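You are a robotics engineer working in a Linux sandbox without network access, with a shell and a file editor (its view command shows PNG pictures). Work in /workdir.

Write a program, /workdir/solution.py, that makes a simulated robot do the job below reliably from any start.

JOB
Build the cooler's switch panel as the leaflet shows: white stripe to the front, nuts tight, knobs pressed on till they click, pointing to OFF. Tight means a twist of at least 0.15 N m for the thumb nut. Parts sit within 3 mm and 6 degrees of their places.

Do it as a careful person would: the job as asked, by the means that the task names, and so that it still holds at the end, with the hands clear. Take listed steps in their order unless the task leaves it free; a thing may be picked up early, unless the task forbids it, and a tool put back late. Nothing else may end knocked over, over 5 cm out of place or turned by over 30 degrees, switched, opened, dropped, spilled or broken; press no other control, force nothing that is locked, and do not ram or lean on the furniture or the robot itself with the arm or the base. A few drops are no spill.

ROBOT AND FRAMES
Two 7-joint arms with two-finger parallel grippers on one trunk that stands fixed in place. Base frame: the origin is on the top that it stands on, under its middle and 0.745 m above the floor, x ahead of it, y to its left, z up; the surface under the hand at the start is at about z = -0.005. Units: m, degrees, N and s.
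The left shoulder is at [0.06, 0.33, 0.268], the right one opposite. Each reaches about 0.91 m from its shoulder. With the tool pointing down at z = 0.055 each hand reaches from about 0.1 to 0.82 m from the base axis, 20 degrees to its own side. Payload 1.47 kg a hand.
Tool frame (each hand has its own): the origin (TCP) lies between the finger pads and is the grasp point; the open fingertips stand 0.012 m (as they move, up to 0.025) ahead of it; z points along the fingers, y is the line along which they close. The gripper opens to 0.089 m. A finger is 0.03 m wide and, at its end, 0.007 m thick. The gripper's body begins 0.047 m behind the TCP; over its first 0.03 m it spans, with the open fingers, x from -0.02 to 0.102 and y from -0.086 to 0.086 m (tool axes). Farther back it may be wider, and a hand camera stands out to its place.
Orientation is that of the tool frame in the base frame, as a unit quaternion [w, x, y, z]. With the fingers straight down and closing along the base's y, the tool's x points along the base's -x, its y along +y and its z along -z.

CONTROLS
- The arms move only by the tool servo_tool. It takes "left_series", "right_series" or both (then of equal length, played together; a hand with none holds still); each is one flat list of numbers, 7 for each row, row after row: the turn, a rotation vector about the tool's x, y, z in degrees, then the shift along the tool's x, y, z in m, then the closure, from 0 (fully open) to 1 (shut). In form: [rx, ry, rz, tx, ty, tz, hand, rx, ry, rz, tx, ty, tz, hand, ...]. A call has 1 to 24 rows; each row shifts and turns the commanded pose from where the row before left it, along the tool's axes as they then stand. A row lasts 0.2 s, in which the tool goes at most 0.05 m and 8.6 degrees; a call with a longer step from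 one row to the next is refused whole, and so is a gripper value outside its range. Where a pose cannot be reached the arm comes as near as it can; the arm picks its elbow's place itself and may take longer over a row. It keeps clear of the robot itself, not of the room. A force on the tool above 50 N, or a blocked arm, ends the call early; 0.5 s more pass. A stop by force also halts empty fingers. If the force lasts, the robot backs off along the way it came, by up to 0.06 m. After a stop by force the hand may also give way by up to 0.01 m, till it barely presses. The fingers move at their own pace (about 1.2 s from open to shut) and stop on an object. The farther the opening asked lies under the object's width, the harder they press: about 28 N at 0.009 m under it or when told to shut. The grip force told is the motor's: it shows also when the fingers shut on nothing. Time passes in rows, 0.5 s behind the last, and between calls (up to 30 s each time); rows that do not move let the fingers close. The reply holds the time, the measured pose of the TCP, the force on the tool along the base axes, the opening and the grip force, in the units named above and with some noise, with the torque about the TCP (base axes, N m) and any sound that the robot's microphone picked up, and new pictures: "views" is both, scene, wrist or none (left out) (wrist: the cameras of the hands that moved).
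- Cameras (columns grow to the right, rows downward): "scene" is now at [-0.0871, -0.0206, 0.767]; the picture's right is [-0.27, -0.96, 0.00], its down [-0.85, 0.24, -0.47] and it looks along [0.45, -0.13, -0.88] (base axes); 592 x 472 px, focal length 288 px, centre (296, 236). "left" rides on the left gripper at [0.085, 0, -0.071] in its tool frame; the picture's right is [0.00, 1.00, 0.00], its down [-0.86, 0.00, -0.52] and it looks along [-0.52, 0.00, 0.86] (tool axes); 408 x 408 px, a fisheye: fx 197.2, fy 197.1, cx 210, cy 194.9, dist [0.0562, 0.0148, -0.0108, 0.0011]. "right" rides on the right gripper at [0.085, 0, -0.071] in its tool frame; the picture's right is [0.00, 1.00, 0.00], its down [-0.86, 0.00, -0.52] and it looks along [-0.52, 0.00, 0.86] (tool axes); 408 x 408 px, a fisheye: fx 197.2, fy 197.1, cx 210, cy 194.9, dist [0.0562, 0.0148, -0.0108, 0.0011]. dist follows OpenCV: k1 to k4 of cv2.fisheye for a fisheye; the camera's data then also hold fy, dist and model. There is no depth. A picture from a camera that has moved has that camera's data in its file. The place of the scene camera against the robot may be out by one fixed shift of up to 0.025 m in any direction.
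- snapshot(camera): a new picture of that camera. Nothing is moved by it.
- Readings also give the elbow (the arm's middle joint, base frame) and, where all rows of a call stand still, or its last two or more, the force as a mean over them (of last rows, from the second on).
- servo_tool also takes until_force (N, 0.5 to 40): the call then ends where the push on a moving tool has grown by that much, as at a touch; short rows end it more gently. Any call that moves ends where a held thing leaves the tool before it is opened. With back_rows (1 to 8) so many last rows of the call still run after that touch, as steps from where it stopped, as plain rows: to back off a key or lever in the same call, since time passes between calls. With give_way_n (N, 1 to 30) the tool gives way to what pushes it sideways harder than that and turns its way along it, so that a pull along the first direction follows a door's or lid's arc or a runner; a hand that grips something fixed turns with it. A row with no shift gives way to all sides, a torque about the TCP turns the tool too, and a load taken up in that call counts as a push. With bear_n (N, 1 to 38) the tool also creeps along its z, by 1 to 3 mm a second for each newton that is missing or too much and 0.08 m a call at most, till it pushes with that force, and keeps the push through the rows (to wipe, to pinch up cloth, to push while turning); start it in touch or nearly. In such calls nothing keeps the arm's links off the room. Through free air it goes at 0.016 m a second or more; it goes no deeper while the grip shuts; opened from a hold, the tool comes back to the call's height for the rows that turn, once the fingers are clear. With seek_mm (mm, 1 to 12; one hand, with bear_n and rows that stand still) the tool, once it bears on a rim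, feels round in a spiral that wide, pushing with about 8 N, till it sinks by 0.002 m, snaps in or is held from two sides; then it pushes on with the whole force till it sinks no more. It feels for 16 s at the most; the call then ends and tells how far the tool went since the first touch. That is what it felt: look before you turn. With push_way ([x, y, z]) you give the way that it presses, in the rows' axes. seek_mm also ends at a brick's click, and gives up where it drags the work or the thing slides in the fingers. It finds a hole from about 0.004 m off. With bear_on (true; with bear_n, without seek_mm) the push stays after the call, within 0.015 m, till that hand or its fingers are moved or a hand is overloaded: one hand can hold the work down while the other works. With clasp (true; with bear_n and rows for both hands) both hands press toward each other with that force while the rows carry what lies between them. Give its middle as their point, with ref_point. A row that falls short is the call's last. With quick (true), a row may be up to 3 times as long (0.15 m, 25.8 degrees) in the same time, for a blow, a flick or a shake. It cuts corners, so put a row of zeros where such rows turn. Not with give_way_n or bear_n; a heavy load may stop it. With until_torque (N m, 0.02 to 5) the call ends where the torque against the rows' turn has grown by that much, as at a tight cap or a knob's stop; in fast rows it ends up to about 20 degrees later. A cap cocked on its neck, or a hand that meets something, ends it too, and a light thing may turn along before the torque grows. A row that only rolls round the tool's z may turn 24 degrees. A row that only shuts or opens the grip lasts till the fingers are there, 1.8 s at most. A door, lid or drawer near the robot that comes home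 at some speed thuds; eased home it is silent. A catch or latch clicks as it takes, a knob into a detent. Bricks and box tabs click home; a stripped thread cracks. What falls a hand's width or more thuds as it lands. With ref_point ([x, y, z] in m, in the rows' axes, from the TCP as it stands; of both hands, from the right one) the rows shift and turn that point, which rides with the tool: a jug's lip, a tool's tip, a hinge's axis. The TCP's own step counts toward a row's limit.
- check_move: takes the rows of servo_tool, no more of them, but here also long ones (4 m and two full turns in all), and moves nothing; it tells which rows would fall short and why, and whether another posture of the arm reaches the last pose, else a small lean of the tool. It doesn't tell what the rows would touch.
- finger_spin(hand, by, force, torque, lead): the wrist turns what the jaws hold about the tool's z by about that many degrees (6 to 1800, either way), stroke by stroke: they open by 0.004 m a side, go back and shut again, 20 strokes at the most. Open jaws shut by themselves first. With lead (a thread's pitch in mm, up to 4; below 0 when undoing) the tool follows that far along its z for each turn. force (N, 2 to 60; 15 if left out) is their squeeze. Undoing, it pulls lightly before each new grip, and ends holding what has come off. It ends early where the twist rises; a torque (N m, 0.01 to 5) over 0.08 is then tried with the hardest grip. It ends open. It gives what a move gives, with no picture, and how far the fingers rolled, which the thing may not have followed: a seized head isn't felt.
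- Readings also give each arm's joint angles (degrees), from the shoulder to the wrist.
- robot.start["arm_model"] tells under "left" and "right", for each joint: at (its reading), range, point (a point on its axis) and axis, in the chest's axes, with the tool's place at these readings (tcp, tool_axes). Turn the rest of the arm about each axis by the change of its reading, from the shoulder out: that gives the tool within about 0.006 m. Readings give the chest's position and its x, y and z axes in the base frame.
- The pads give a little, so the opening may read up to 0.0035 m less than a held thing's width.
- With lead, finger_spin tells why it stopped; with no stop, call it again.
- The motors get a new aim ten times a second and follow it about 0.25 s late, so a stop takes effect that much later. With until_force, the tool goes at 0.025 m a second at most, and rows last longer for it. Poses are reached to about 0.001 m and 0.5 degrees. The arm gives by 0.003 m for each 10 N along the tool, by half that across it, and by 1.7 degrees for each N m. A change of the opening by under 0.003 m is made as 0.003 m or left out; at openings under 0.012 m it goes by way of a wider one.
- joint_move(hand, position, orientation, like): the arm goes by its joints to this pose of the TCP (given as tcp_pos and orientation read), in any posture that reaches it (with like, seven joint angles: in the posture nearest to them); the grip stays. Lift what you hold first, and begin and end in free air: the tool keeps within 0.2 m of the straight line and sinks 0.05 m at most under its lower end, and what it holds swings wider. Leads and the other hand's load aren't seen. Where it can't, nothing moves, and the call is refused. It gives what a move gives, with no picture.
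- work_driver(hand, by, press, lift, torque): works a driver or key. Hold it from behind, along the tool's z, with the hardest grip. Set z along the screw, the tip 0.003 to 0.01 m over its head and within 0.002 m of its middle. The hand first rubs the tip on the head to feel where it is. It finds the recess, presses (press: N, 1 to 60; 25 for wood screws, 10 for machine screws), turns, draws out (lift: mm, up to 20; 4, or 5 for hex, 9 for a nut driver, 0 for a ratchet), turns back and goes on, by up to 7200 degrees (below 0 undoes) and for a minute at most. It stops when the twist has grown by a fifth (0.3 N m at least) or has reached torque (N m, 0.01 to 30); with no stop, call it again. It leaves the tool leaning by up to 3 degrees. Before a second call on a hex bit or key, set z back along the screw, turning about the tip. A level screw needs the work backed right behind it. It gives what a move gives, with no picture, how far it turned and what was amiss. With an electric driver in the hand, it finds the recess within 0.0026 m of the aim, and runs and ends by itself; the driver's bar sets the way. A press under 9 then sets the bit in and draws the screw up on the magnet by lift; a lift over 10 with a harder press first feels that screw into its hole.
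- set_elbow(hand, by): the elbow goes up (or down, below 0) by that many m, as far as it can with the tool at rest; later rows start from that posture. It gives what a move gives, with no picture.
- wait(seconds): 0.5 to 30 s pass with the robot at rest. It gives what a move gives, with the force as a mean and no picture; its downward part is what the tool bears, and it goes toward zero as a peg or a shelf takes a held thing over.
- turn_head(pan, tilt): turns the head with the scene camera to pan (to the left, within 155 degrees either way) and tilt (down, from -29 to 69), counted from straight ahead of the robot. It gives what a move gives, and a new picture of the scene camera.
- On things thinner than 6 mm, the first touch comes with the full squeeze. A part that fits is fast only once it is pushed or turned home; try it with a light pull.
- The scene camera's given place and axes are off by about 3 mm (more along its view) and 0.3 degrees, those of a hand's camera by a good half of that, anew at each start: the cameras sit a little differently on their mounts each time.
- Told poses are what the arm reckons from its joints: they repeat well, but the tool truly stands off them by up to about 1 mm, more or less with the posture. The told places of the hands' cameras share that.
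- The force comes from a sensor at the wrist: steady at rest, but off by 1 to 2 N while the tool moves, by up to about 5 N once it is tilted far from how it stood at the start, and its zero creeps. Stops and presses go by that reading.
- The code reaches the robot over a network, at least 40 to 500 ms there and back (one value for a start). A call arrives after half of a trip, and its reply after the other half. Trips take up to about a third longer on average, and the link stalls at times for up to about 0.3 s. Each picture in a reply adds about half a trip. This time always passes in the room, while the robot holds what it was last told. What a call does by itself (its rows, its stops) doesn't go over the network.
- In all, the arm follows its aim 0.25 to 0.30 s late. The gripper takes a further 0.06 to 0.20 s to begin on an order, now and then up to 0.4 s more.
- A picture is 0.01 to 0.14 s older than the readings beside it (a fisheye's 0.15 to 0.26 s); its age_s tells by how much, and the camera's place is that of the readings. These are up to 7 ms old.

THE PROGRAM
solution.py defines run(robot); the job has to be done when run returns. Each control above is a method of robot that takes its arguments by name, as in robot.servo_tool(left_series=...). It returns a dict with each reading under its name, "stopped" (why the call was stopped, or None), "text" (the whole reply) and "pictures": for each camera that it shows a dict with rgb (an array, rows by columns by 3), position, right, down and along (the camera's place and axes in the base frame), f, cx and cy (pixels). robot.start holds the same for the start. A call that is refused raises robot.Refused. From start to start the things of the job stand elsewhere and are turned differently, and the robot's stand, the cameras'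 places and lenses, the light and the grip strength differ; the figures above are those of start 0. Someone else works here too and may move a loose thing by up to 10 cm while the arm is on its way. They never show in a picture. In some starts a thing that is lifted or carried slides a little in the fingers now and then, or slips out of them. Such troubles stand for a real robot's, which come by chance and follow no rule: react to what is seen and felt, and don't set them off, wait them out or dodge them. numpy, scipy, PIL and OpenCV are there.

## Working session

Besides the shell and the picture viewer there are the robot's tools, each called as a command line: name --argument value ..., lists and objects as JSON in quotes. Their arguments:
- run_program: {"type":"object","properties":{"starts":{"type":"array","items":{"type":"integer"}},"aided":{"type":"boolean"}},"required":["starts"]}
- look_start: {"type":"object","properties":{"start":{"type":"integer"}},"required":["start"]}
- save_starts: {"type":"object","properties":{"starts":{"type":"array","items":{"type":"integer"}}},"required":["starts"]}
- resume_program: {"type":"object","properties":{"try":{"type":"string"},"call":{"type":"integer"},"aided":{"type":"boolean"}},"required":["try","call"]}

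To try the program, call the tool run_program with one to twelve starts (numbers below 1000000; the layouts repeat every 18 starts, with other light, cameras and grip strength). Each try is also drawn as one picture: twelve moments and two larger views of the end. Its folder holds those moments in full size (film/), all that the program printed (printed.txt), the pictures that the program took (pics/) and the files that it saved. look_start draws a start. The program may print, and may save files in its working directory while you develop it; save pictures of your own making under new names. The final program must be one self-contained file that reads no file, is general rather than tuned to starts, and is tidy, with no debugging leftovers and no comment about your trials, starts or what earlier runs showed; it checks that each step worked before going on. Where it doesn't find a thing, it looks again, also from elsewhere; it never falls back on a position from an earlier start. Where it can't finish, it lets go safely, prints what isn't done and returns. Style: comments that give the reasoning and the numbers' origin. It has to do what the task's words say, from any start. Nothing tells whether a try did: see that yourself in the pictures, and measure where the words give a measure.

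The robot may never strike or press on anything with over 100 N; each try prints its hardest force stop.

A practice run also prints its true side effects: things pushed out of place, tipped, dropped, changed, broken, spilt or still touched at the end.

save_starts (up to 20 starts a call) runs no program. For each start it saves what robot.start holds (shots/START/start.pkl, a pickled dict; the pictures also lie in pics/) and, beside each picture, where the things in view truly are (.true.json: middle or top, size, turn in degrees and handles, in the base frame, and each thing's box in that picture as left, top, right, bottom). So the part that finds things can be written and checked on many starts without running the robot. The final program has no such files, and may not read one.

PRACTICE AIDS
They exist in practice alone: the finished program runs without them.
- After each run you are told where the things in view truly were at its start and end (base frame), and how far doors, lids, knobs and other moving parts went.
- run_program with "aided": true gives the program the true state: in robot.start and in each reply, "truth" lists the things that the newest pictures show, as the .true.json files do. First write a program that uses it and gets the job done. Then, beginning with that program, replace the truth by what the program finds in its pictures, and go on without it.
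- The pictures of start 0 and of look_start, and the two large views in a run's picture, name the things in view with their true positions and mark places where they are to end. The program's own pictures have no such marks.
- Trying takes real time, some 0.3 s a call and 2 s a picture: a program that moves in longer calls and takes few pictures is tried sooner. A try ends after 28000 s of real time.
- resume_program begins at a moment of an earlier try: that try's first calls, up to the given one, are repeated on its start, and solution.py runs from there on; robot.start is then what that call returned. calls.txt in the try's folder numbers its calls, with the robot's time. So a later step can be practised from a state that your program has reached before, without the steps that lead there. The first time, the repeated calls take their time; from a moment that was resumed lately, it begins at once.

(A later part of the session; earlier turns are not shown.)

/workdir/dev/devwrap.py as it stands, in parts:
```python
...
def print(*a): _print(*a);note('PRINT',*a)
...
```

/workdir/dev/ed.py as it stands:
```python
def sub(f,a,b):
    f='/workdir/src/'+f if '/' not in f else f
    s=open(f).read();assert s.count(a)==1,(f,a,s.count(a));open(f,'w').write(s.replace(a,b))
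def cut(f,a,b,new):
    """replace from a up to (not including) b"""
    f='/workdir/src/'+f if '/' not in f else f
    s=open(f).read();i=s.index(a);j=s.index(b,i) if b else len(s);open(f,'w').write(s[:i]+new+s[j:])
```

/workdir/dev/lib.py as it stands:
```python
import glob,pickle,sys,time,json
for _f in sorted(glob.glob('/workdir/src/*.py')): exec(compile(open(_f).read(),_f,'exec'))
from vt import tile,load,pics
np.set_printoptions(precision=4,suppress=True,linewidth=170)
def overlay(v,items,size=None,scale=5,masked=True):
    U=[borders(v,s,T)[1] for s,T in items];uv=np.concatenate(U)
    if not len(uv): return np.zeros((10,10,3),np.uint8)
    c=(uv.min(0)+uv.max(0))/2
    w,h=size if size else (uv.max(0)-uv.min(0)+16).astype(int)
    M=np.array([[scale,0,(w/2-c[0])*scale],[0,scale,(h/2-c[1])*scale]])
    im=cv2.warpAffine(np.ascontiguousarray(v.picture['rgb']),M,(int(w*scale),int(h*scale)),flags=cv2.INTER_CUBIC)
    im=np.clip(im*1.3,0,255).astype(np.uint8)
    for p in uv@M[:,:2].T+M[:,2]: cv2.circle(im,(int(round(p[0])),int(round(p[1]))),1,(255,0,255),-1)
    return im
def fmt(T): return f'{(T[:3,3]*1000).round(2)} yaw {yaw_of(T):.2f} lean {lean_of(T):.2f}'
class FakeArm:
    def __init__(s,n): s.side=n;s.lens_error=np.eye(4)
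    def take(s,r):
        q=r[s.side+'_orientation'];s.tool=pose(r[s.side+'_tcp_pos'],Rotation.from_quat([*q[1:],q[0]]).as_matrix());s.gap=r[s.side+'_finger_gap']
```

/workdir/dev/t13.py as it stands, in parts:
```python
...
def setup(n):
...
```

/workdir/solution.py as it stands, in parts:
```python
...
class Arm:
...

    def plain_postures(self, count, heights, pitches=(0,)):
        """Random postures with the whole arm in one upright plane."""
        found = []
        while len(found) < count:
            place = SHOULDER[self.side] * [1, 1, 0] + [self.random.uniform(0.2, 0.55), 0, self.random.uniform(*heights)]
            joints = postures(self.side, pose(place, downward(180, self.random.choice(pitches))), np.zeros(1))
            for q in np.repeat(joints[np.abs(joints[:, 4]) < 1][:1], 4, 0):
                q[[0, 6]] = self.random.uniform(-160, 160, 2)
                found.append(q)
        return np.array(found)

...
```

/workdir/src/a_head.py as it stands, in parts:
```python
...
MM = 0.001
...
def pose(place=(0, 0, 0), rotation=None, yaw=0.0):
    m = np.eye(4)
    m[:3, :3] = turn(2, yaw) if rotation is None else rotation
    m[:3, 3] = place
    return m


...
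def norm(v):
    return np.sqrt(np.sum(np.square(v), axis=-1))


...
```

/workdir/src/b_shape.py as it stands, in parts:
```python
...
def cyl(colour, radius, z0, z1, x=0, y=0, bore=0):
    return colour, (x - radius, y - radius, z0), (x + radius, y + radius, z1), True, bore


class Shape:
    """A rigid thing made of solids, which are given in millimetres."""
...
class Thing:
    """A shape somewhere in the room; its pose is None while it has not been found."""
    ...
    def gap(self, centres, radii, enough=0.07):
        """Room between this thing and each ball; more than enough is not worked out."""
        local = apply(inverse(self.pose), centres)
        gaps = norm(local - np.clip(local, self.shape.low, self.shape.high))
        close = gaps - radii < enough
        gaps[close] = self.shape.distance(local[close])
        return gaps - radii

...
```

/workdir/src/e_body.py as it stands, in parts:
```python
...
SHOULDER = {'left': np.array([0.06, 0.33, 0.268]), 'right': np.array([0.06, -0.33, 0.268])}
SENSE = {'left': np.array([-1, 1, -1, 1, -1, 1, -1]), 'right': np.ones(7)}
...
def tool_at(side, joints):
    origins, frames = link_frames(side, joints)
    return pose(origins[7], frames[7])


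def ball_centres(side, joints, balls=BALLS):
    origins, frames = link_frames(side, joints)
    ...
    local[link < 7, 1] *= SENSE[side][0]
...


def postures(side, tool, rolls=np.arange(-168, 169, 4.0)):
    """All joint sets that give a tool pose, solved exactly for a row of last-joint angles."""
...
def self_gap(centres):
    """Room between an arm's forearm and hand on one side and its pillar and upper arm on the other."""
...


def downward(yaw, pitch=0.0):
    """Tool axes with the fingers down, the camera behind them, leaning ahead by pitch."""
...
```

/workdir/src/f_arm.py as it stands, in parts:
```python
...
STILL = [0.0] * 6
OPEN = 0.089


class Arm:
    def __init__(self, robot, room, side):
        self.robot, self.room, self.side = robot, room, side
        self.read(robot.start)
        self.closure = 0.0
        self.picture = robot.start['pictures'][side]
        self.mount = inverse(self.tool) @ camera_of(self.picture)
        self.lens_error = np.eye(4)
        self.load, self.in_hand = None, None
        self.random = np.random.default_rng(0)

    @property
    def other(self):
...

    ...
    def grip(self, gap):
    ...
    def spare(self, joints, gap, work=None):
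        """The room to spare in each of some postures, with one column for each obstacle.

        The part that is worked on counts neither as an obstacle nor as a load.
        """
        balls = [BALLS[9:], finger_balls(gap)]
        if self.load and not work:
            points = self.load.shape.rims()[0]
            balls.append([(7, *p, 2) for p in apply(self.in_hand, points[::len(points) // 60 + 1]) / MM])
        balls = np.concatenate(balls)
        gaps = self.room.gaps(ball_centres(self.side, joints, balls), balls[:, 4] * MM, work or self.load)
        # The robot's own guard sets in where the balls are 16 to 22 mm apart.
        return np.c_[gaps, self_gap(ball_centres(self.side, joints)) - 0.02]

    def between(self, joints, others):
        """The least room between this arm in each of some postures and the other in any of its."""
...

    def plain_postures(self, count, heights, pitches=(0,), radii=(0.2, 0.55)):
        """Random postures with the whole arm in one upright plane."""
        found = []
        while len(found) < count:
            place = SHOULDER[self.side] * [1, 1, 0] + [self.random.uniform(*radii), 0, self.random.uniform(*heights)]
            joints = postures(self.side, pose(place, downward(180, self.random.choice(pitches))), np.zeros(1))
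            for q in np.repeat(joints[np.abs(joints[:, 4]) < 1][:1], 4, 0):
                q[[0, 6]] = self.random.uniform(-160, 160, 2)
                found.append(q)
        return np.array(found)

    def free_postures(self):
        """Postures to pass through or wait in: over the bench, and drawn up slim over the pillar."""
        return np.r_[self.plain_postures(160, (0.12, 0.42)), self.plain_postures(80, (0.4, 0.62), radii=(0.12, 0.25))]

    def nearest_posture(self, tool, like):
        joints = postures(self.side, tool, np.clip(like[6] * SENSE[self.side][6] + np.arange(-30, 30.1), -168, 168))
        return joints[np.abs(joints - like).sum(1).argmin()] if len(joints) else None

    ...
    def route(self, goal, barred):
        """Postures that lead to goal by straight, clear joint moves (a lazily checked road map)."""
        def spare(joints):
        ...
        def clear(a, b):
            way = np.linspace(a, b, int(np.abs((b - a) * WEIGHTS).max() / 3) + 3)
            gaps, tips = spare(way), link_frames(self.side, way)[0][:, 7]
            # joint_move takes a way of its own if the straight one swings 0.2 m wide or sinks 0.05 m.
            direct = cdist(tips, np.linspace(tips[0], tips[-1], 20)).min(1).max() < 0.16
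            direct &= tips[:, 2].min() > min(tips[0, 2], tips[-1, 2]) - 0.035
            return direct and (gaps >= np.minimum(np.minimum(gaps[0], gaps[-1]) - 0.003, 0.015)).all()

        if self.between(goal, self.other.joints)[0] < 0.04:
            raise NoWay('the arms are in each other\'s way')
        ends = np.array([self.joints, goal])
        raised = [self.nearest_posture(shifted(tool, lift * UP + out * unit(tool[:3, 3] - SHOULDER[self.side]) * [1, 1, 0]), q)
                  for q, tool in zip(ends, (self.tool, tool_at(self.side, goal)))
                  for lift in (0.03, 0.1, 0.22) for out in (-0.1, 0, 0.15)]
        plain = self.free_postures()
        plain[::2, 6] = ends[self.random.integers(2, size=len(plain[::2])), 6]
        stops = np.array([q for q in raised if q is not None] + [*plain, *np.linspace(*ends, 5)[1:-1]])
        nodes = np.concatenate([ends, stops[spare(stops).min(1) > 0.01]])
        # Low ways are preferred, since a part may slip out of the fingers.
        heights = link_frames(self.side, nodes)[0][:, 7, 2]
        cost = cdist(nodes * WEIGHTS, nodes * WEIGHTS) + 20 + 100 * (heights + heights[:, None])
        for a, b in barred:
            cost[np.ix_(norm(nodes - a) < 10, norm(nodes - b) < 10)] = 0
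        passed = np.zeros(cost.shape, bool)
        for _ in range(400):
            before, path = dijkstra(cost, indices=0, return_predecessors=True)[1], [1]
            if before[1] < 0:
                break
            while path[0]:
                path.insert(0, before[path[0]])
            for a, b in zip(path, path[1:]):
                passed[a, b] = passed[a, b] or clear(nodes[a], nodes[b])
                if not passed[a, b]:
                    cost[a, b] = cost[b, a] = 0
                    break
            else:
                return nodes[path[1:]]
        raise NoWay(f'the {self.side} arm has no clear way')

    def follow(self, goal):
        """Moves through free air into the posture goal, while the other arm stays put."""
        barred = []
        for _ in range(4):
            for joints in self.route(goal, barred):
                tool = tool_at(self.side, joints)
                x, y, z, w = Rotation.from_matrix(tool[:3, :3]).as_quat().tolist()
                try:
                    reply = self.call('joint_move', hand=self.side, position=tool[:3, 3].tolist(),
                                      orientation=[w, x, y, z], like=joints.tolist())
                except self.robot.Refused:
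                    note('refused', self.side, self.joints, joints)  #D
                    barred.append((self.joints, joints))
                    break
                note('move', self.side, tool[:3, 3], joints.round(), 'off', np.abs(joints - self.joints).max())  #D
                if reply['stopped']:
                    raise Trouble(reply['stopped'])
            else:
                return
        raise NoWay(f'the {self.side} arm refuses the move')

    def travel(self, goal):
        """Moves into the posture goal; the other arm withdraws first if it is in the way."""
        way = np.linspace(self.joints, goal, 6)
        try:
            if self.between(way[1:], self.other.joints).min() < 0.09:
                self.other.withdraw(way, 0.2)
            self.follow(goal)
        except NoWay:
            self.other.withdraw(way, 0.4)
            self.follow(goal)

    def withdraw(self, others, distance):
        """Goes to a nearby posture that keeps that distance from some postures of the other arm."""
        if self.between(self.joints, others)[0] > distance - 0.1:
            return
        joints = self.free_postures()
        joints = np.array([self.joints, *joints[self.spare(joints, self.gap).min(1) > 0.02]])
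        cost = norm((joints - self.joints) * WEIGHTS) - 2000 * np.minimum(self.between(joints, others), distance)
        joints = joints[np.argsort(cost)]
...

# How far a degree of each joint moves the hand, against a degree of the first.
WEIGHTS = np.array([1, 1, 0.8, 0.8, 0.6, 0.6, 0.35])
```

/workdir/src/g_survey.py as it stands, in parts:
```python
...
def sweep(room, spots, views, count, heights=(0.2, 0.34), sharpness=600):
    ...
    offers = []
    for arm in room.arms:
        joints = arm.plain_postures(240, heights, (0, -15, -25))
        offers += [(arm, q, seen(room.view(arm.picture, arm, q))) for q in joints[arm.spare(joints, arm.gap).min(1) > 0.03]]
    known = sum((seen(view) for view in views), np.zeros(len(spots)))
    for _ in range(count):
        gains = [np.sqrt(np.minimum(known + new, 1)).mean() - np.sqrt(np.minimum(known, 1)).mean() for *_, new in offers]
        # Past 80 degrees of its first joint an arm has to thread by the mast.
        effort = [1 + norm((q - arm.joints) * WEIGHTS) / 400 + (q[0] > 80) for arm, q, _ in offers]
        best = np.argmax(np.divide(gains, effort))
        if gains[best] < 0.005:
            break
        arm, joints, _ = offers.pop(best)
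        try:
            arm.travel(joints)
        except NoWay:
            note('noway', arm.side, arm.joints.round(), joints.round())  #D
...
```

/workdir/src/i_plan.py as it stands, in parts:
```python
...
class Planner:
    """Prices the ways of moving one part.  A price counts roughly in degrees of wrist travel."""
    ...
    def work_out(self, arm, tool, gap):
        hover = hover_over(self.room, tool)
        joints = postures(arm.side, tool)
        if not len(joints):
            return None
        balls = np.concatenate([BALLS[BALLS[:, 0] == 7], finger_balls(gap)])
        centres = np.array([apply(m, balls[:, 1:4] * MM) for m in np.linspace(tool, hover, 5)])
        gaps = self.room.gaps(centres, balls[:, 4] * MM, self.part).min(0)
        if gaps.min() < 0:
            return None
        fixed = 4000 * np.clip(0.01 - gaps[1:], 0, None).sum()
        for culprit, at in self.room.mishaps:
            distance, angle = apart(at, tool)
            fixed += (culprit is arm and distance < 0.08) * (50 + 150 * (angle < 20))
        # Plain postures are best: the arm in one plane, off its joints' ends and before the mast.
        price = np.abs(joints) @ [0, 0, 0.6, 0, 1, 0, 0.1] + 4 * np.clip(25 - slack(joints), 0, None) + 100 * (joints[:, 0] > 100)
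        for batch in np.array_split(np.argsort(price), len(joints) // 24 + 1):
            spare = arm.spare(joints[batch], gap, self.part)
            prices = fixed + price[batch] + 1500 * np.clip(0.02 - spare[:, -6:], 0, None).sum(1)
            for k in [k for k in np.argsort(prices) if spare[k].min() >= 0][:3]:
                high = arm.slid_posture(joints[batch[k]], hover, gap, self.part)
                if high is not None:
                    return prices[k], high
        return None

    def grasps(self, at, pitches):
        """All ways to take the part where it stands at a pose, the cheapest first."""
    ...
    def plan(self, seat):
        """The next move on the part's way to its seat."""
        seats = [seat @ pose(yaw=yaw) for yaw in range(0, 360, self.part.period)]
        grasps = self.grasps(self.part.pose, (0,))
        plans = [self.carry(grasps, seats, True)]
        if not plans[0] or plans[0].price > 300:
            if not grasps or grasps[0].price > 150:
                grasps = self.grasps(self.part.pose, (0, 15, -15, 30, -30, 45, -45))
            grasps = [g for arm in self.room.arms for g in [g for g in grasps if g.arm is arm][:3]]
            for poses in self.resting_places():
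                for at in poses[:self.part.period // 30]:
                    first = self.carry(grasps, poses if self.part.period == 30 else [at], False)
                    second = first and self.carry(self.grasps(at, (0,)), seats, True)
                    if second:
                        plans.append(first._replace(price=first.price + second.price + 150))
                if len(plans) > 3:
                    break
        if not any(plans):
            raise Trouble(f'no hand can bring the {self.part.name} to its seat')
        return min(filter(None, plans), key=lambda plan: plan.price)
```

```bash
cd /workdir/dev && python - <<'E'
from ed import *
f='f_arm.py'
cut(f,"    def free_postures(","    def nearest_posture(","")
sub(f,"def plain_postures(self, count, heights, pitches=(0,), radii=(0.2, 0.55)):","def plain_postures(self, count, heights, pitches=(0,)):")
sub(f,"self.random.uniform(*radii), 0,","self.random.uniform(0.2, 0.55), 0,")
sub(f,"plain = self.free_postures()","plain = np.r_[self.plain_postures(200, (0.12, 0.5)), self.waiting_postures()]")
sub(f,"    def nearest_posture(",'''    def waiting_postures(self):
        """The arm drawn up over its pillar with the hand 0.58 m high, at all swings of its first joint."""
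        swings = self.joints[0] + np.arange(-180, 181, 15)
        return np.array([[swing, -22, 0, 75, 0, 127, self.joints[6]] for swing in swings if abs(swing) < 160])

    def nearest_posture(''')
cut(f,"    def travel(","# How far a degree",'''    def travel(self, goal):
        """Moves into the posture goal.  Only one arm is out at a time: the other draws up first."""
        self.other.withdraw(np.linspace(self.joints, goal, 6))
        self.follow(goal)

    def withdraw(self, others):
        """Draws up, swung as little as will keep clear of some postures of the other arm."""
        joints = self.waiting_postures()
        joints = joints[self.spare(joints, self.gap).min(1) > 0.01]
        price = np.abs(joints[:, 0] - self.joints[0]) - 4000 * np.minimum(self.between(joints, others), 0.08)
        for choice in joints[np.argsort(price)]:
            try:
                return self.follow(choice)
            except NoWay:
                continue


''')
sub(f,"""        barred = []
        for _ in range(4):
""","""        barred = []
        for _ in range(4):
            if np.abs(goal - self.joints).max() < 0.5:
                return
""")
sub(f,"""        gaps = self.room.gaps(ball_centres(self.side, joints, balls), balls[:, 4] * MM, work or self.load)
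""","""        centres, radii = ball_centres(self.side, joints, balls), balls[:, 4] * MM
        gaps = self.room.gaps(centres, radii, work or self.load)
""")
sub(f,"return np.c_[gaps, self_gap(","return np.c_[gaps, self.other.column.gap(centres, radii).min(-1), self_gap(")
sub(f,"""        self.load, self.in_hand = None, None
""","""        self.load, self.in_hand = None, None
        self.column = Thing('waiting arm', Shape(cyl('white', 90, 200, 850)), pose(SHOULDER[side] * [1, 1, 0]))
""")
sub(f,"if self.between(goal, self.other.joints)[0] < 0.04:","if self.between(goal, self.other.joints)[0] < 0.025:")
sub('i_plan.py',"spare[:, -6:]","spare[:, -7:]")
sub('g_survey.py',"effort = [1 + norm((q - arm.joints) * WEIGHTS) / 400 + (q[0] > 80) for arm, q, _ in offers]","effort = [1 + norm((q - arm.joints) * WEIGHTS) / 400 + (q[0] > 80) + (arm.tool[2, 3] > 0.5) for arm, q, _ in offers]")
E
timeout 560 python t12.py
```

```text
0 9s m36 yel:L68 bla:L88 blu:L50 fus:L128 pil:L68 cap:R114 fac:L9 thu:R106 thu:R35 poi:R98 poi:R77 poi:R54
1 11s m65 yel:L351p15>R46 bla:L296F blu:L310F fus:L254>R71 pil:L276>R89 cap:L613p30>L257F fac:L302F thu:L244 thu:R37 poi:L288F poi:R44 poi:R80
2 5s m33 yel:R83 bla:L335p30>L70 blu:L50 fus:R149 pil:L59 cap:L79 fac:L12 thu:R100 thu:R49 poi:R85 poi:R63 poi:R56
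3 4s m37 yel:R114 bla:L63 blu:L58 fus:L75 pil:R115 cap:L77 fac:L17 thu:R100 thu:R45 poi:R96 poi:R64 poi:R51
4 4s m31 yel:L62 bla:R94 blu:R110 fus:R99 pil:L63 cap:L77 fac:L13 thu:R100 thu:R40 poi:R106 poi:R80 poi:R55
5 6s m35 yel:L60 bla:R101 blu:L83 fus:L73 pil:L82 cap:L46 fac:L11 thu:R112 thu:R94 poi:R128 poi:R85 poi:R62
6 7s m34 yel:L108 bla:L82 blu:L59 fus:L115 pil:L78 cap:L66 fac:R65 thu:L55 thu:R80 poi:R96 poi:R56 poi:L294p15>R45
8 14s m51 yel:R402F bla:R615p15>R373F blu:L56 fus:FAIL pil:L84 cap:L83 fac:L143 thu:R252F thu:R295F poi:R328p15>L53 poi:R382F poi:R329F
9 8s m38 yel:L320f bla:L233 blu:L230 fus:L314 pil:L275 cap:L195 fac:R82 thu:L124 thu:R36 poi:R87 poi:R275p15>R42 poi:R149
7 31s m39 yel:L52 bla:L514p45!1R529p45!1R606p30!1L619p30!1R709p45!1L764p45!1 blu:L146 fus:L64 pil:L440p30>L63 cap:L67 fac:L18 thu:R89 thu:R50 poi:R111 poi:R92 poi:R76
10 7s m38 yel:L110 bla:L105 blu:L60 fus:L310p15>R87 pil:L99 cap:L124 fac:L68 thu:L97 thu:R92 poi:R221>L49 poi:R52 poi:R42
11 6s m34 yel:R216 bla:R62 blu:L57 fus:L84 pil:R289p15>L69 cap:L54 fac:L15 thu:R85 thu:R46 poi:R76 poi:R54 poi:R50
12 10s m39 yel:L51 bla:L93 blu:R55 fus:R95 pil:R76 cap:R44 fac:L15 thu:R91 thu:R283 poi:L281p15>R36 poi:L67 poi:L267p15>L37
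13 10s m50 yel:L429>R255F bla:L103 blu:L80 fus:L68 pil:R274>L72 cap:L34 fac:L122 thu:R127 thu:R203 poi:R370p15>L49 poi:R276F poi:R258F
15 6s m33 yel:R58 bla:R305p15>R41 blu:R64 fus:R68 pil:L238 cap:R57 fac:R32 thu:R85 thu:L44 poi:L66 poi:L67 poi:L53
14 9s m36 yel:L56 bla:R124 blu:L57!1L126!1L212!1L357!1R409p30>L85 fus:L136 pil:L81 cap:L366p15>L89 fac:L21 thu:R105 thu:R47 poi:R120 poi:R103 poi:R78
16 5s m34 yel:L99 bla:L87 blu:L74 fus:L114 pil:L103 cap:L59 fac:L65 thu:L90 thu:R70 poi:R219>L48 poi:R44 poi:L179
17 9s m51 yel:R433F bla:L90 blu:L39 fus:L97 pil:L59 cap:L39 fac:L55 thu:R229 thu:R241F poi:R322p15>L59 poi:R257>L48 poi:R266F
```

```bash
cd /workdir/dev && python - <<'E'
from ed import *
f='f_arm.py'
sub(f,"cyl('white', 90, 200, 850)","cyl('white', 72, 200, 850)")
sub(f,"[0] < 0.025:","[0] < 0.012:")
E
timeout 560 python t12.py 7 8 14 | awk '!s[$1 $2 $4]++' | cut -c1-230
```

```text
8 fuse the arms are in each other's way [ 77.  23.   2. 107.  -1.  51.  -4.] [  93.   15.    3.  122.  -17.   31. -135.] [ 52. -22.   0.  75.   0. 127. -13.] [0.005] [0.03  0.018]
8 16s m65 yel:L103 bla:R362p15>L116 blu:L56 fus:L460p15!1L543p15>L146 pil:L63 cap:L83 fac:L118 thu:R252F thu:R295F poi:R323p15>L48 poi:R296>L79 poi:R256>L82
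14 6s m36 yel:L56 bla:R124 blu:L46 fus:L136 pil:L81 cap:L366p15>L89 fac:L21 thu:R105 thu:R47 poi:R120 poi:R103 poi:R78
7 black the left arm has no clear way [62. 33.  2. 91. -1. 56. 20.] [ 13. -42. 123. 106.   3.  83. -48.] [ 48. -22.   0.  75.   0. 127. 142.] [0.322] [0.063 0.056]
7 black the right arm has no clear way [ 48. -22.   0.  75.   0. 127. 142.] [  6. -46. 124.  99.   3.  83. -52.] [ 47. -22.   0.  75.   0. 127.  20.] [0.293] [0.07  0.053]
7 black the arms are in each other's way [ 48. -22.   0.  75.   0. 127. 142.] [-41. -82.  91.  60.  70. 137. -17.] [ 47. -22.  -0.  75.  -0. 127.  20.] [0.005] [0.07 0.01]
7 34s m40 yel:L52 bla:L514p45!1R529p45!1R606p30!1L619p30!1R709p45!1L764p45!1 blu:L146 fus:L64 pil:R413p15>R124 cap:L67 fac:L18 thu:R89 thu:R50 poi:R111 poi:R92 poi:R76
```

```bash
cd /workdir/dev && cat > t14.py <<'E'
from t13 import *
room=setup(7);p=room.parts[1]
for a in room.arms: a.withdraw(a.other.joints)
for g in Planner(room,p).grasps(p.pose,(0,15,-15,22,-22,30,-30,38,-38,45,-45,55,-55)):
    a=g.arm;a.grip(g.opening);t=time.time()
    try: r=len(a.route(g.joints,[]))
    except NoWay as e: r=str(e)[-8:]
    print(a.side,round(g.price),g.joints.round(),(tool_at(a.side,g.joints)[:3,2:].T).ravel().round(2),a.spare(g.joints[None],g.opening)[0,-7:].round(2),r,round(time.time()-t,1))
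print([(q.name,q.pose[:2,3]) for q in room.parts if norm(q.pose[:2,3])<0.3])
E
python t14.py
```

```text
right 203 [ 74.  46.  44.  85. -13.  95.  31.] [-0.   -0.62 -0.79 -0.11  0.11  0.11] [0.03 0.05 0.06 0.05 0.31 0.02 0.2 ] er's way 0.0
left 210 [ 16. -33. 119. 116.   2.  74. -48.] [ 0.62  0.   -0.79 -0.19  0.02  0.11] [0.04 0.07 0.06 0.26 0.21 0.29 0.13] lear way 1.9
right 213 [  8. -37. 123. 110.   2.  75. -52.] [ 0.62 -0.   -0.79 -0.19  0.02  0.11] [0.04 0.07 0.22 0.06 0.58 0.26 0.14] lear way 2.5
left 219 [ 13. -42. 123. 106.   3.  83. -48.] [ 0.71  0.   -0.71 -0.21  0.02  0.11] [0.06 0.07 0.06 0.27 0.22 0.31 0.15] lear way 1.9
right 220 [  6. -46. 124.  99.   3.  83. -52.] [ 0.71 -0.   -0.71 -0.21  0.02  0.11] [0.06 0.07 0.24 0.05 0.59 0.28 0.16] lear way 2.4
right 227 [  74.   46.   44.   85.  -13.   95. -149.] [-0.   -0.62 -0.79 -0.11  0.11  0.11] [0.03 0.05 0.06 0.05 0.31 0.02 0.2 ] er's way 0.0
left 242 [  9. -16. 126. 125.  -9.  66. 139.] [ 0.5   0.   -0.87 -0.17  0.02  0.11] [0.02 0.05 0.07 0.24 0.19 0.28 0.11] lear way 2.2
right 244 [  1. -22. 130. 119.  -6.  66. 133.] [ 0.5  -0.   -0.87 -0.17  0.02  0.11] [0.02 0.05 0.2  0.07 0.55 0.24 0.13] lear way 2.6
left 255 [ 16. -33. 119. 116.   2.  74. 132.] [ 0.62  0.   -0.79 -0.19  0.02  0.11] [0.04 0.07 0.06 0.26 0.21 0.29 0.13] lear way 2.0
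right 256 [  8. -37. 123. 110.   2.  75. 128.] [ 0.62 -0.   -0.79 -0.19  0.02  0.11] [0.04 0.07 0.22 0.06 0.58 0.26 0.14] lear way 2.8
right 264 [ -3. -56. 134.  79.  -1.  99. 132.] [ 0.82 -0.   -0.57 -0.26  0.02  0.11] [0.11 0.07 0.26 0.05 0.62 0.31 0.2 ] lear way 2.4
left 264 [  7. -55. 128.  87.   4.  98. 132.] [ 0.82  0.   -0.57 -0.26  0.02  0.11] [0.11 0.09 0.05 0.3  0.24 0.34 0.19] lear way 1.9
left 264 [ 13. -42. 123. 106.   3.  83. 132.] [ 0.71  0.   -0.71 -0.21  0.02  0.11] [0.06 0.07 0.06 0.27 0.22 0.31 0.15] lear way 1.8
right 264 [  6. -46. 124.  99.   3.  83. 128.] [ 0.71 -0.   -0.71 -0.21  0.02  0.11] [0.06 0.07 0.24 0.05 0.59 0.28 0.16] lear way 2.3
right 282 [-41. -82.  91.  60.  70. 137. -17.] [ 0.   -0.71 -0.71 -0.11  0.13  0.11] [0.05 0.01 0.07 0.03 0.3  0.05 0.21] er's way 0.0
left 311 [-122.   84. -115.  168. -100.  -54.  -27.] [ 0.   -0.62 -0.79 -0.11  0.11  0.11] [0.03 0.08 0.03 0.32 0.07 0.36 0.05] lear way 2.6
left 324 [-127.   94. -114.  168.  -95.  -65.  151.] [-0.   -0.62 -0.79 -0.11  0.11  0.11] [0.03 0.06 0.03 0.31 0.08 0.34 0.04] lear way 2.6
left 350 [ -95.   58. -112.  163. -143.  -23.   29.] [ 0.   -0.71 -0.71 -0.11  0.13  0.11] [0.05 0.09 0.04 0.35 0.05 0.38 0.04] lear way 2.4
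left 362 [-89.  35. -64. 162. 145. -32. -32.] [ 0.   -0.82 -0.57 -0.11  0.17  0.11] [0.08 0.08 0.06 0.39 0.04 0.42 0.04] lear way 2.3
left 365 [-88.  30. -88. 163. 140. -24. -49.] [-0.   -0.71 -0.71 -0.11  0.13  0.11] [0.05 0.08 0.07 0.35 0.08 0.37 0.04] lear way 2.4
[('yellow switch', array([ 0.0853, -0.1219])), ('black switch', array([-0.108,  0.022])), ('blue switch', array([ 0.0193, -0.0919])), ('fuse holder', array([ 0.043, -0.159])), ('pilot lamp', array([0.047, 0.226]))]
```

```bash
cd /workdir/dev && python - <<'E'
from ed import *
from lib import *
for h in (.25,.3,.35):
  Q=postures('right',pose([.06+.19,-.33,h],downward(180)),np.zeros(1));print(Q[abs(Q[:,4])<1][:1].round())
f='f_arm.py'
cut(f,"    def waiting_postures(","    def nearest_posture(",'''    def swings(self, bend, roll, step):
        """One bend of the arm, swung all round by its first joint."""
        return np.array([[q, *bend, roll] for q in self.joints[0] + np.arange(-300, 301, step) if abs(q) < 165])

''')
sub(f,"""        plain = np.r_[self.plain_postures(200, (0.12, 0.5)), self.waiting_postures()]
""","""        plain = self.plain_postures(200, (0.12, 0.5))
""")
sub(f,"""        stops = np.array([q for q in raised if q is not None] + [*plain, *np.linspace(*ends, 5)[1:-1]])
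""","""        stops = np.vstack([*(q for q in raised if q is not None), plain, np.linspace(*ends, 5)[1:-1],
                           self.swings(DRAWN_UP, goal[6], 30), *(self.swings(FOLDED, roll, 30) for roll in (-100, 100))])
""")
sub(f,"joints = self.waiting_postures()","joints = self.swings(DRAWN_UP, self.joints[6], 15)")
cut(f,"\n# How far a degree",None,"")
sub(f,"OPEN = 0.089\n",'''OPEN = 0.089
# How far a degree of each joint moves the hand, against a degree of the first.
WEIGHTS = np.array([1, 1, 0.8, 0.8, 0.6, 0.6, 0.35])
# Joints two to six with the hand 0.58 m high, out of the other's way, and with
# the hand 0.19 m from its pillar, which lets it pass the mast.
DRAWN_UP, FOLDED = (-22, 0, 75, 0, 127), (-62, 0, 138, 0, 104)
''')
sub('i_plan.py'," + 100 * (joints[:, 0] > 100)","")
sub('i_plan.py',"""        # Plain postures are best: the arm in one plane, off its joints' ends and before the mast.
""","""        # Behind the mast is hard to get to.
        x, y, _ = hover[:3, 3] - SHOULDER[arm.side]
        fixed += 100 * (np.degrees(np.arctan2(y, x)) * SENSE[arm.side][0] > 115)
        # Plain postures are best: the arm in one plane and off its joints' ends.
""")
E
python t14.py | head -12; python t12.py 7 14
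```

```text
[[  0. -62.   0. 157.   0.  85.   0.]]
[[  0. -60.   0. 148.   0.  91.   0.]]
[[  0. -56.   0. 139.   0.  98.   0.]]
right 203 [ 74.  46.  44.  85. -13.  95.  31.] [-0.   -0.62 -0.79 -0.11  0.11  0.11] [0.03 0.05 0.06 0.05 0.31 0.02 0.2 ] er's way 0.0
right 227 [  74.   46.   44.   85.  -13.   95. -149.] [-0.   -0.62 -0.79 -0.11  0.11  0.11] [0.03 0.05 0.06 0.05 0.31 0.02 0.2 ] er's way 0.0
left 261 [137.  18.   5. 115. -24.  80. -26.] [ 0.62 -0.   -0.79 -0.19  0.02  0.11] [0.04 0.04 0.07 0.26 0.21 0.29 0.16] lear way 2.0
left 270 [148.  27.  -3. 105. -23.  88. -26.] [ 0.71 -0.   -0.71 -0.21  0.02  0.11] [0.06 0.05 0.07 0.27 0.21 0.31 0.17] lear way 2.1
right 270 [147.  23. -10. 109. -21.  79. -33.] [ 0.62 -0.   -0.79 -0.19  0.02  0.11] [0.04 0.03 0.22 0.07 0.58 0.26 0.17] lear way 3.1
right 283 [146.  31.  -5.  98. -24.  88. -30.] [ 0.71 -0.   -0.71 -0.21  0.02  0.11] [0.06 0.04 0.24 0.06 0.59 0.28 0.18] lear way 3.1
right 300 [149.  16. -16. 118. -19.  69. 143.] [ 0.5   0.   -0.87 -0.17  0.02  0.11] [0.02 0.04 0.2  0.07 0.55 0.24 0.15] lear way 3.1
left 305 [141.  10.  -3. 125. -20.  69. 149.] [ 0.5  -0.   -0.87 -0.17  0.02  0.11] [0.02 0.04 0.07 0.24 0.18 0.28 0.14] lear way 2.0
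right 317 [147.  23. -10. 109. -21.  79. 147.] [ 0.62 -0.   -0.79 -0.19  0.02  0.11] [0.04 0.03 0.22 0.07 0.58 0.26 0.17] lear way 2.9
left 320 [150.  19.  -9. 115. -20.  78. 151.] [ 0.62  0.   -0.79 -0.19  0.02  0.11] [0.04 0.05 0.07 0.26 0.19 0.29 0.16] lear way 2.0
right 329 [152.  46.  -8.  78. -24. 103. 149.] [ 0.82 -0.   -0.57 -0.26  0.02  0.11] [0.11 0.07 0.26 0.05 0.62 0.31 0.21] lear way 2.8
right 336 [153.  32. -14.  99. -20.  87. 147.] [ 0.71 -0.   -0.71 -0.21  0.02  0.11] [0.06 0.05 0.24 0.06 0.59 0.28 0.18] lear way 2.9
14 6s m36 yel:L56 bla:R124 blu:L46 fus:L136 pil:L81 cap:L364p15>L87 fac:L21 thu:R105 thu:R47 poi:R120 poi:R103 poi:R78
7 black the left arm has no clear way [62. 33.  2. 91. -1. 56. 20.] [148.  27.  -3. 105. -23.  88. -26.] [-162.  -22.    0.   75.    0.  127.  142.] [0.362] [0.063 0.052]
7 black the right arm has no clear way [-162.  -22.    0.   75.    0.  127.  142.] [146.  31.  -5.  98. -24.  88. -30.] [ 62. -22.   0.  75.   0. 127.  20.] [0.295] [0.07  0.036]
7 black the right arm has no clear way [-162.  -22.    0.   75.    0.  127.  142.] [149.  16. -16. 118. -19.  69. 143.] [ 62. -22.   0.  75.   0. 127.  20.] [0.231] [0.07  0.037]
7 black the left arm has no clear way [ 62. -22.  -0.  75.  -0. 127.  20.] [141.  10.  -3. 125. -20.  69. 149.] [-162.  -22.    0.   75.    0.  127.  142.] [0.311] [0.07 0.04]
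7 black the left arm has no clear way [ 62. -22.  -0.  75.  -0. 127.  20.] [148.  27.  -3. 105. -23.  88. -26.] [-162.  -22.    0.   75.    0.  127.  142.] [0.362] [0.07  0.052]
7 black the right arm has no clear way [-162.  -22.    0.   75.    0.  127.  142.] [146.  31.  -5.  98. -24.  88. -30.] [ 62. -22.  -0.  75.  -0. 127.  20.] [0.295] [0.07  0.036]
7 28s m35 yel:L52 bla:L563p45!1R604p45!1R668p30!1L704p30!1L813p45!1R854p45!1 blu:L146 fus:L64 pil:R413p15>R124 cap:L67 fac:L18 thu:R89 thu:R50 poi:R111 poi:R92 poi:R76
```

```bash
cd /workdir/dev && python - <<'E'
from ed import *
sub('f_arm.py',"(-62, 0, 138, 0, 104)","(-58, 0, 144, 0, 94)")
E
cat > t14.py <<'E'
from t13 import *
room=setup(7);p=room.parts[1]
for a in room.arms: a.withdraw(a.other.joints)
for a in room.arms:
  a.grip(0.042)
  for roll in (0,100,-100,160):
    Q=np.array([[q,*FOLDED,roll] for q in range(40,160,10)]);S=a.spare(Q,a.gap)[:,-7:]
    print(a.side,roll,tool_at(a.side,Q[5])[:3,3],S.min(0).round(3),S.argmin(0)*10+40)
E
python t14.py
```

```text
left 0 [0.06   0.1384 0.3222] [ 0.186  0.022  0.044  0.304 -0.054  0.283  0.102] [100 110 120  90 120  90 150]
left 100 [0.06   0.1384 0.3222] [ 0.182  0.061  0.044  0.33  -0.054  0.327  0.102] [ 90 110 120  90 120  90 150]
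left -100 [0.06   0.1384 0.3222] [ 0.182  0.062  0.044  0.33  -0.054  0.327  0.102] [ 90 110 120  90 120  90 150]
left 160 [0.06   0.1384 0.3222] [ 0.184  0.07   0.044  0.355 -0.054  0.337  0.079] [100 150 120 100 120  90 150]
right 0 [ 0.06   -0.1384  0.3222] [0.186 0.022 0.304 0.044 0.392 0.283 0.102] [100 110  90 120  50  90 150]
right 100 [ 0.06   -0.1384  0.3222] [0.182 0.061 0.33  0.044 0.434 0.327 0.102] [ 90 110  90 120  50  90 150]
right -100 [ 0.06   -0.1384  0.3222] [0.182 0.062 0.33  0.044 0.435 0.327 0.102] [ 90 110  90 120  40  90 150]
right 160 [ 0.06   -0.1384  0.3222] [0.184 0.07  0.355 0.044 0.444 0.337 0.079] [100 150 100 120  40  90 150]
```

```bash
cd /workdir/dev && python - <<'E'
from ed import *
sub('f_arm.py',"""        for _ in range(400):
            before, path = dijkstra(cost, indices=0, return_predecessors=True)[1], [1]
""","""        for attempt in range(400):
            # As long moves keep failing, chains of short ones are favoured, which thread narrow passages.
            before, path = dijkstra(cost ** min(1 + attempt // 40, 4), indices=0, return_predecessors=True)[1], [1]
""")
E
timeout 560 python t12.py 7 | cut -c1-200
```

```text
7 black the left arm has no clear way [62. 33.  2. 91. -1. 56. 20.] [148.  27.  -3. 105. -23.  88. -26.] [-162.  -22.    0.   75.    0.  127.  142.] [0.362] [0.063 0.052]
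7 15s m71 yel:L52 bla:L563p45!1R604p45>R92 blu:L146 fus:L64 pil:R413p15>R124 cap:L67 fac:L18 thu:R89 thu:R50 poi:R111 poi:R92 poi:R76
```

```bash
cd /workdir/dev && python - <<'E'
from ed import *
sub('f_arm.py',"""            else:
                return nodes[path[1:]]
""","""            else:
                short = [0]
                while short[-1] != 1:
                    short.append(next(b for b in path[::-1] if passed[short[-1], b] or clear(nodes[short[-1]], nodes[b])))
                return nodes[short[1:]]
""")
sub('i_plan.py',"(0, 15, -15, 30, -30, 45, -45)","(0, 15, -15, 27, -27, 39, -39, 50, -50)")
E
timeout 560 python t12.py | cut -c1-200
```

```text
0 10s m36 yel:L68 bla:L88 blu:L50 fus:L128 pil:L68 cap:R114 fac:L9 thu:R106 thu:R35 poi:R98 poi:R77 poi:R54
1 12s m65 yel:L350p27>R46 bla:L296F blu:L310F fus:L254>R71 pil:L269>R83 cap:L612p39>L257F fac:L302F thu:L244 thu:R37 poi:L288F poi:R44 poi:R80
2 6s m33 yel:R83 bla:L325p27>L70 blu:L50 fus:R149 pil:L59 cap:L79 fac:L12 thu:R100 thu:R49 poi:R85 poi:R63 poi:R56
3 5s m36 yel:R114 bla:L51 blu:L58 fus:L73 pil:R115 cap:L77 fac:L17 thu:R100 thu:R45 poi:R96 poi:R64 poi:R51
4 4s m31 yel:L62 bla:R94 blu:R110 fus:R99 pil:L63 cap:L77 fac:L13 thu:R100 thu:R40 poi:R106 poi:R80 poi:R55
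5 7s m35 yel:L60 bla:R101 blu:L83 fus:L73 pil:L82 cap:L46 fac:L11 thu:R112 thu:R94 poi:R128 poi:R85 poi:R62
6 9s m34 yel:L108 bla:L82 blu:L59 fus:L115 pil:L78 cap:L66 fac:R65 thu:L55 thu:R80 poi:R54 poi:R56 poi:L294p15>R45
7 15s m48 yel:L52 bla:R469p39>R115 blu:L146 fus:L64 pil:R413p15>R124 cap:L67 fac:L18 thu:R89 thu:R50 poi:R111 poi:R92 poi:R76
8 16s m61 yel:L103 bla:R362p15>L116 blu:L56 fus:L460p15!1L543p15>L146 pil:L63 cap:L83 fac:L118 thu:R249 thu:R295F poi:R323p15>L48 poi:R296>L79 poi:R256>L82
9 10s m38 yel:L320f bla:L233 blu:L230 fus:L314 pil:L275 cap:L195 fac:R82 thu:L124 thu:R36 poi:R87 poi:R275p15>R42 poi:R149
10 7s m39 yel:L110 bla:L105 blu:L60 fus:L310p15>R87 pil:L99 cap:L124 fac:L68 thu:L97 thu:R89 poi:L282f poi:R52 poi:R42
11 7s m34 yel:R216 bla:R62 blu:L57 fus:L84 pil:R289p15>L69 cap:L39 fac:L15 thu:R85 thu:R46 poi:R76 poi:R54 poi:R50
12 8s m34 yel:L51 bla:L93 blu:R55 fus:R95 pil:R76 cap:R44 fac:L15 thu:R91 thu:R283 poi:L115 poi:L61 poi:L257p15>L34
13 11s m51 yel:L429>R255F bla:L103 blu:L80 fus:L68 pil:R274>L72 cap:L34 fac:L122 thu:R127 thu:R203 poi:R370p15>L49 poi:R277F poi:R258F
14 6s m36 yel:L56 bla:R124 blu:L46 fus:L136 pil:L81 cap:L364p15>L87 fac:L21 thu:R105 thu:R47 poi:R120 poi:R103 poi:R78
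15 7s m33 yel:R58 bla:R305p15>R41 blu:R64 fus:R68 pil:L238 cap:R57 fac:R32 thu:R85 thu:L44 poi:L66 poi:L67 poi:L53
16 6s m34 yel:L99 bla:L87 blu:L74 fus:L114 pil:L103 cap:L59 fac:L65 thu:L90 thu:R70 poi:R213>L48 poi:R44 poi:L179
17 10s m51 yel:R433F bla:L87 blu:L39 fus:L76 pil:L59 cap:L39 fac:L51 thu:R229 thu:R241F poi:R322p15>L59 poi:R254>L45 poi:R266F
```

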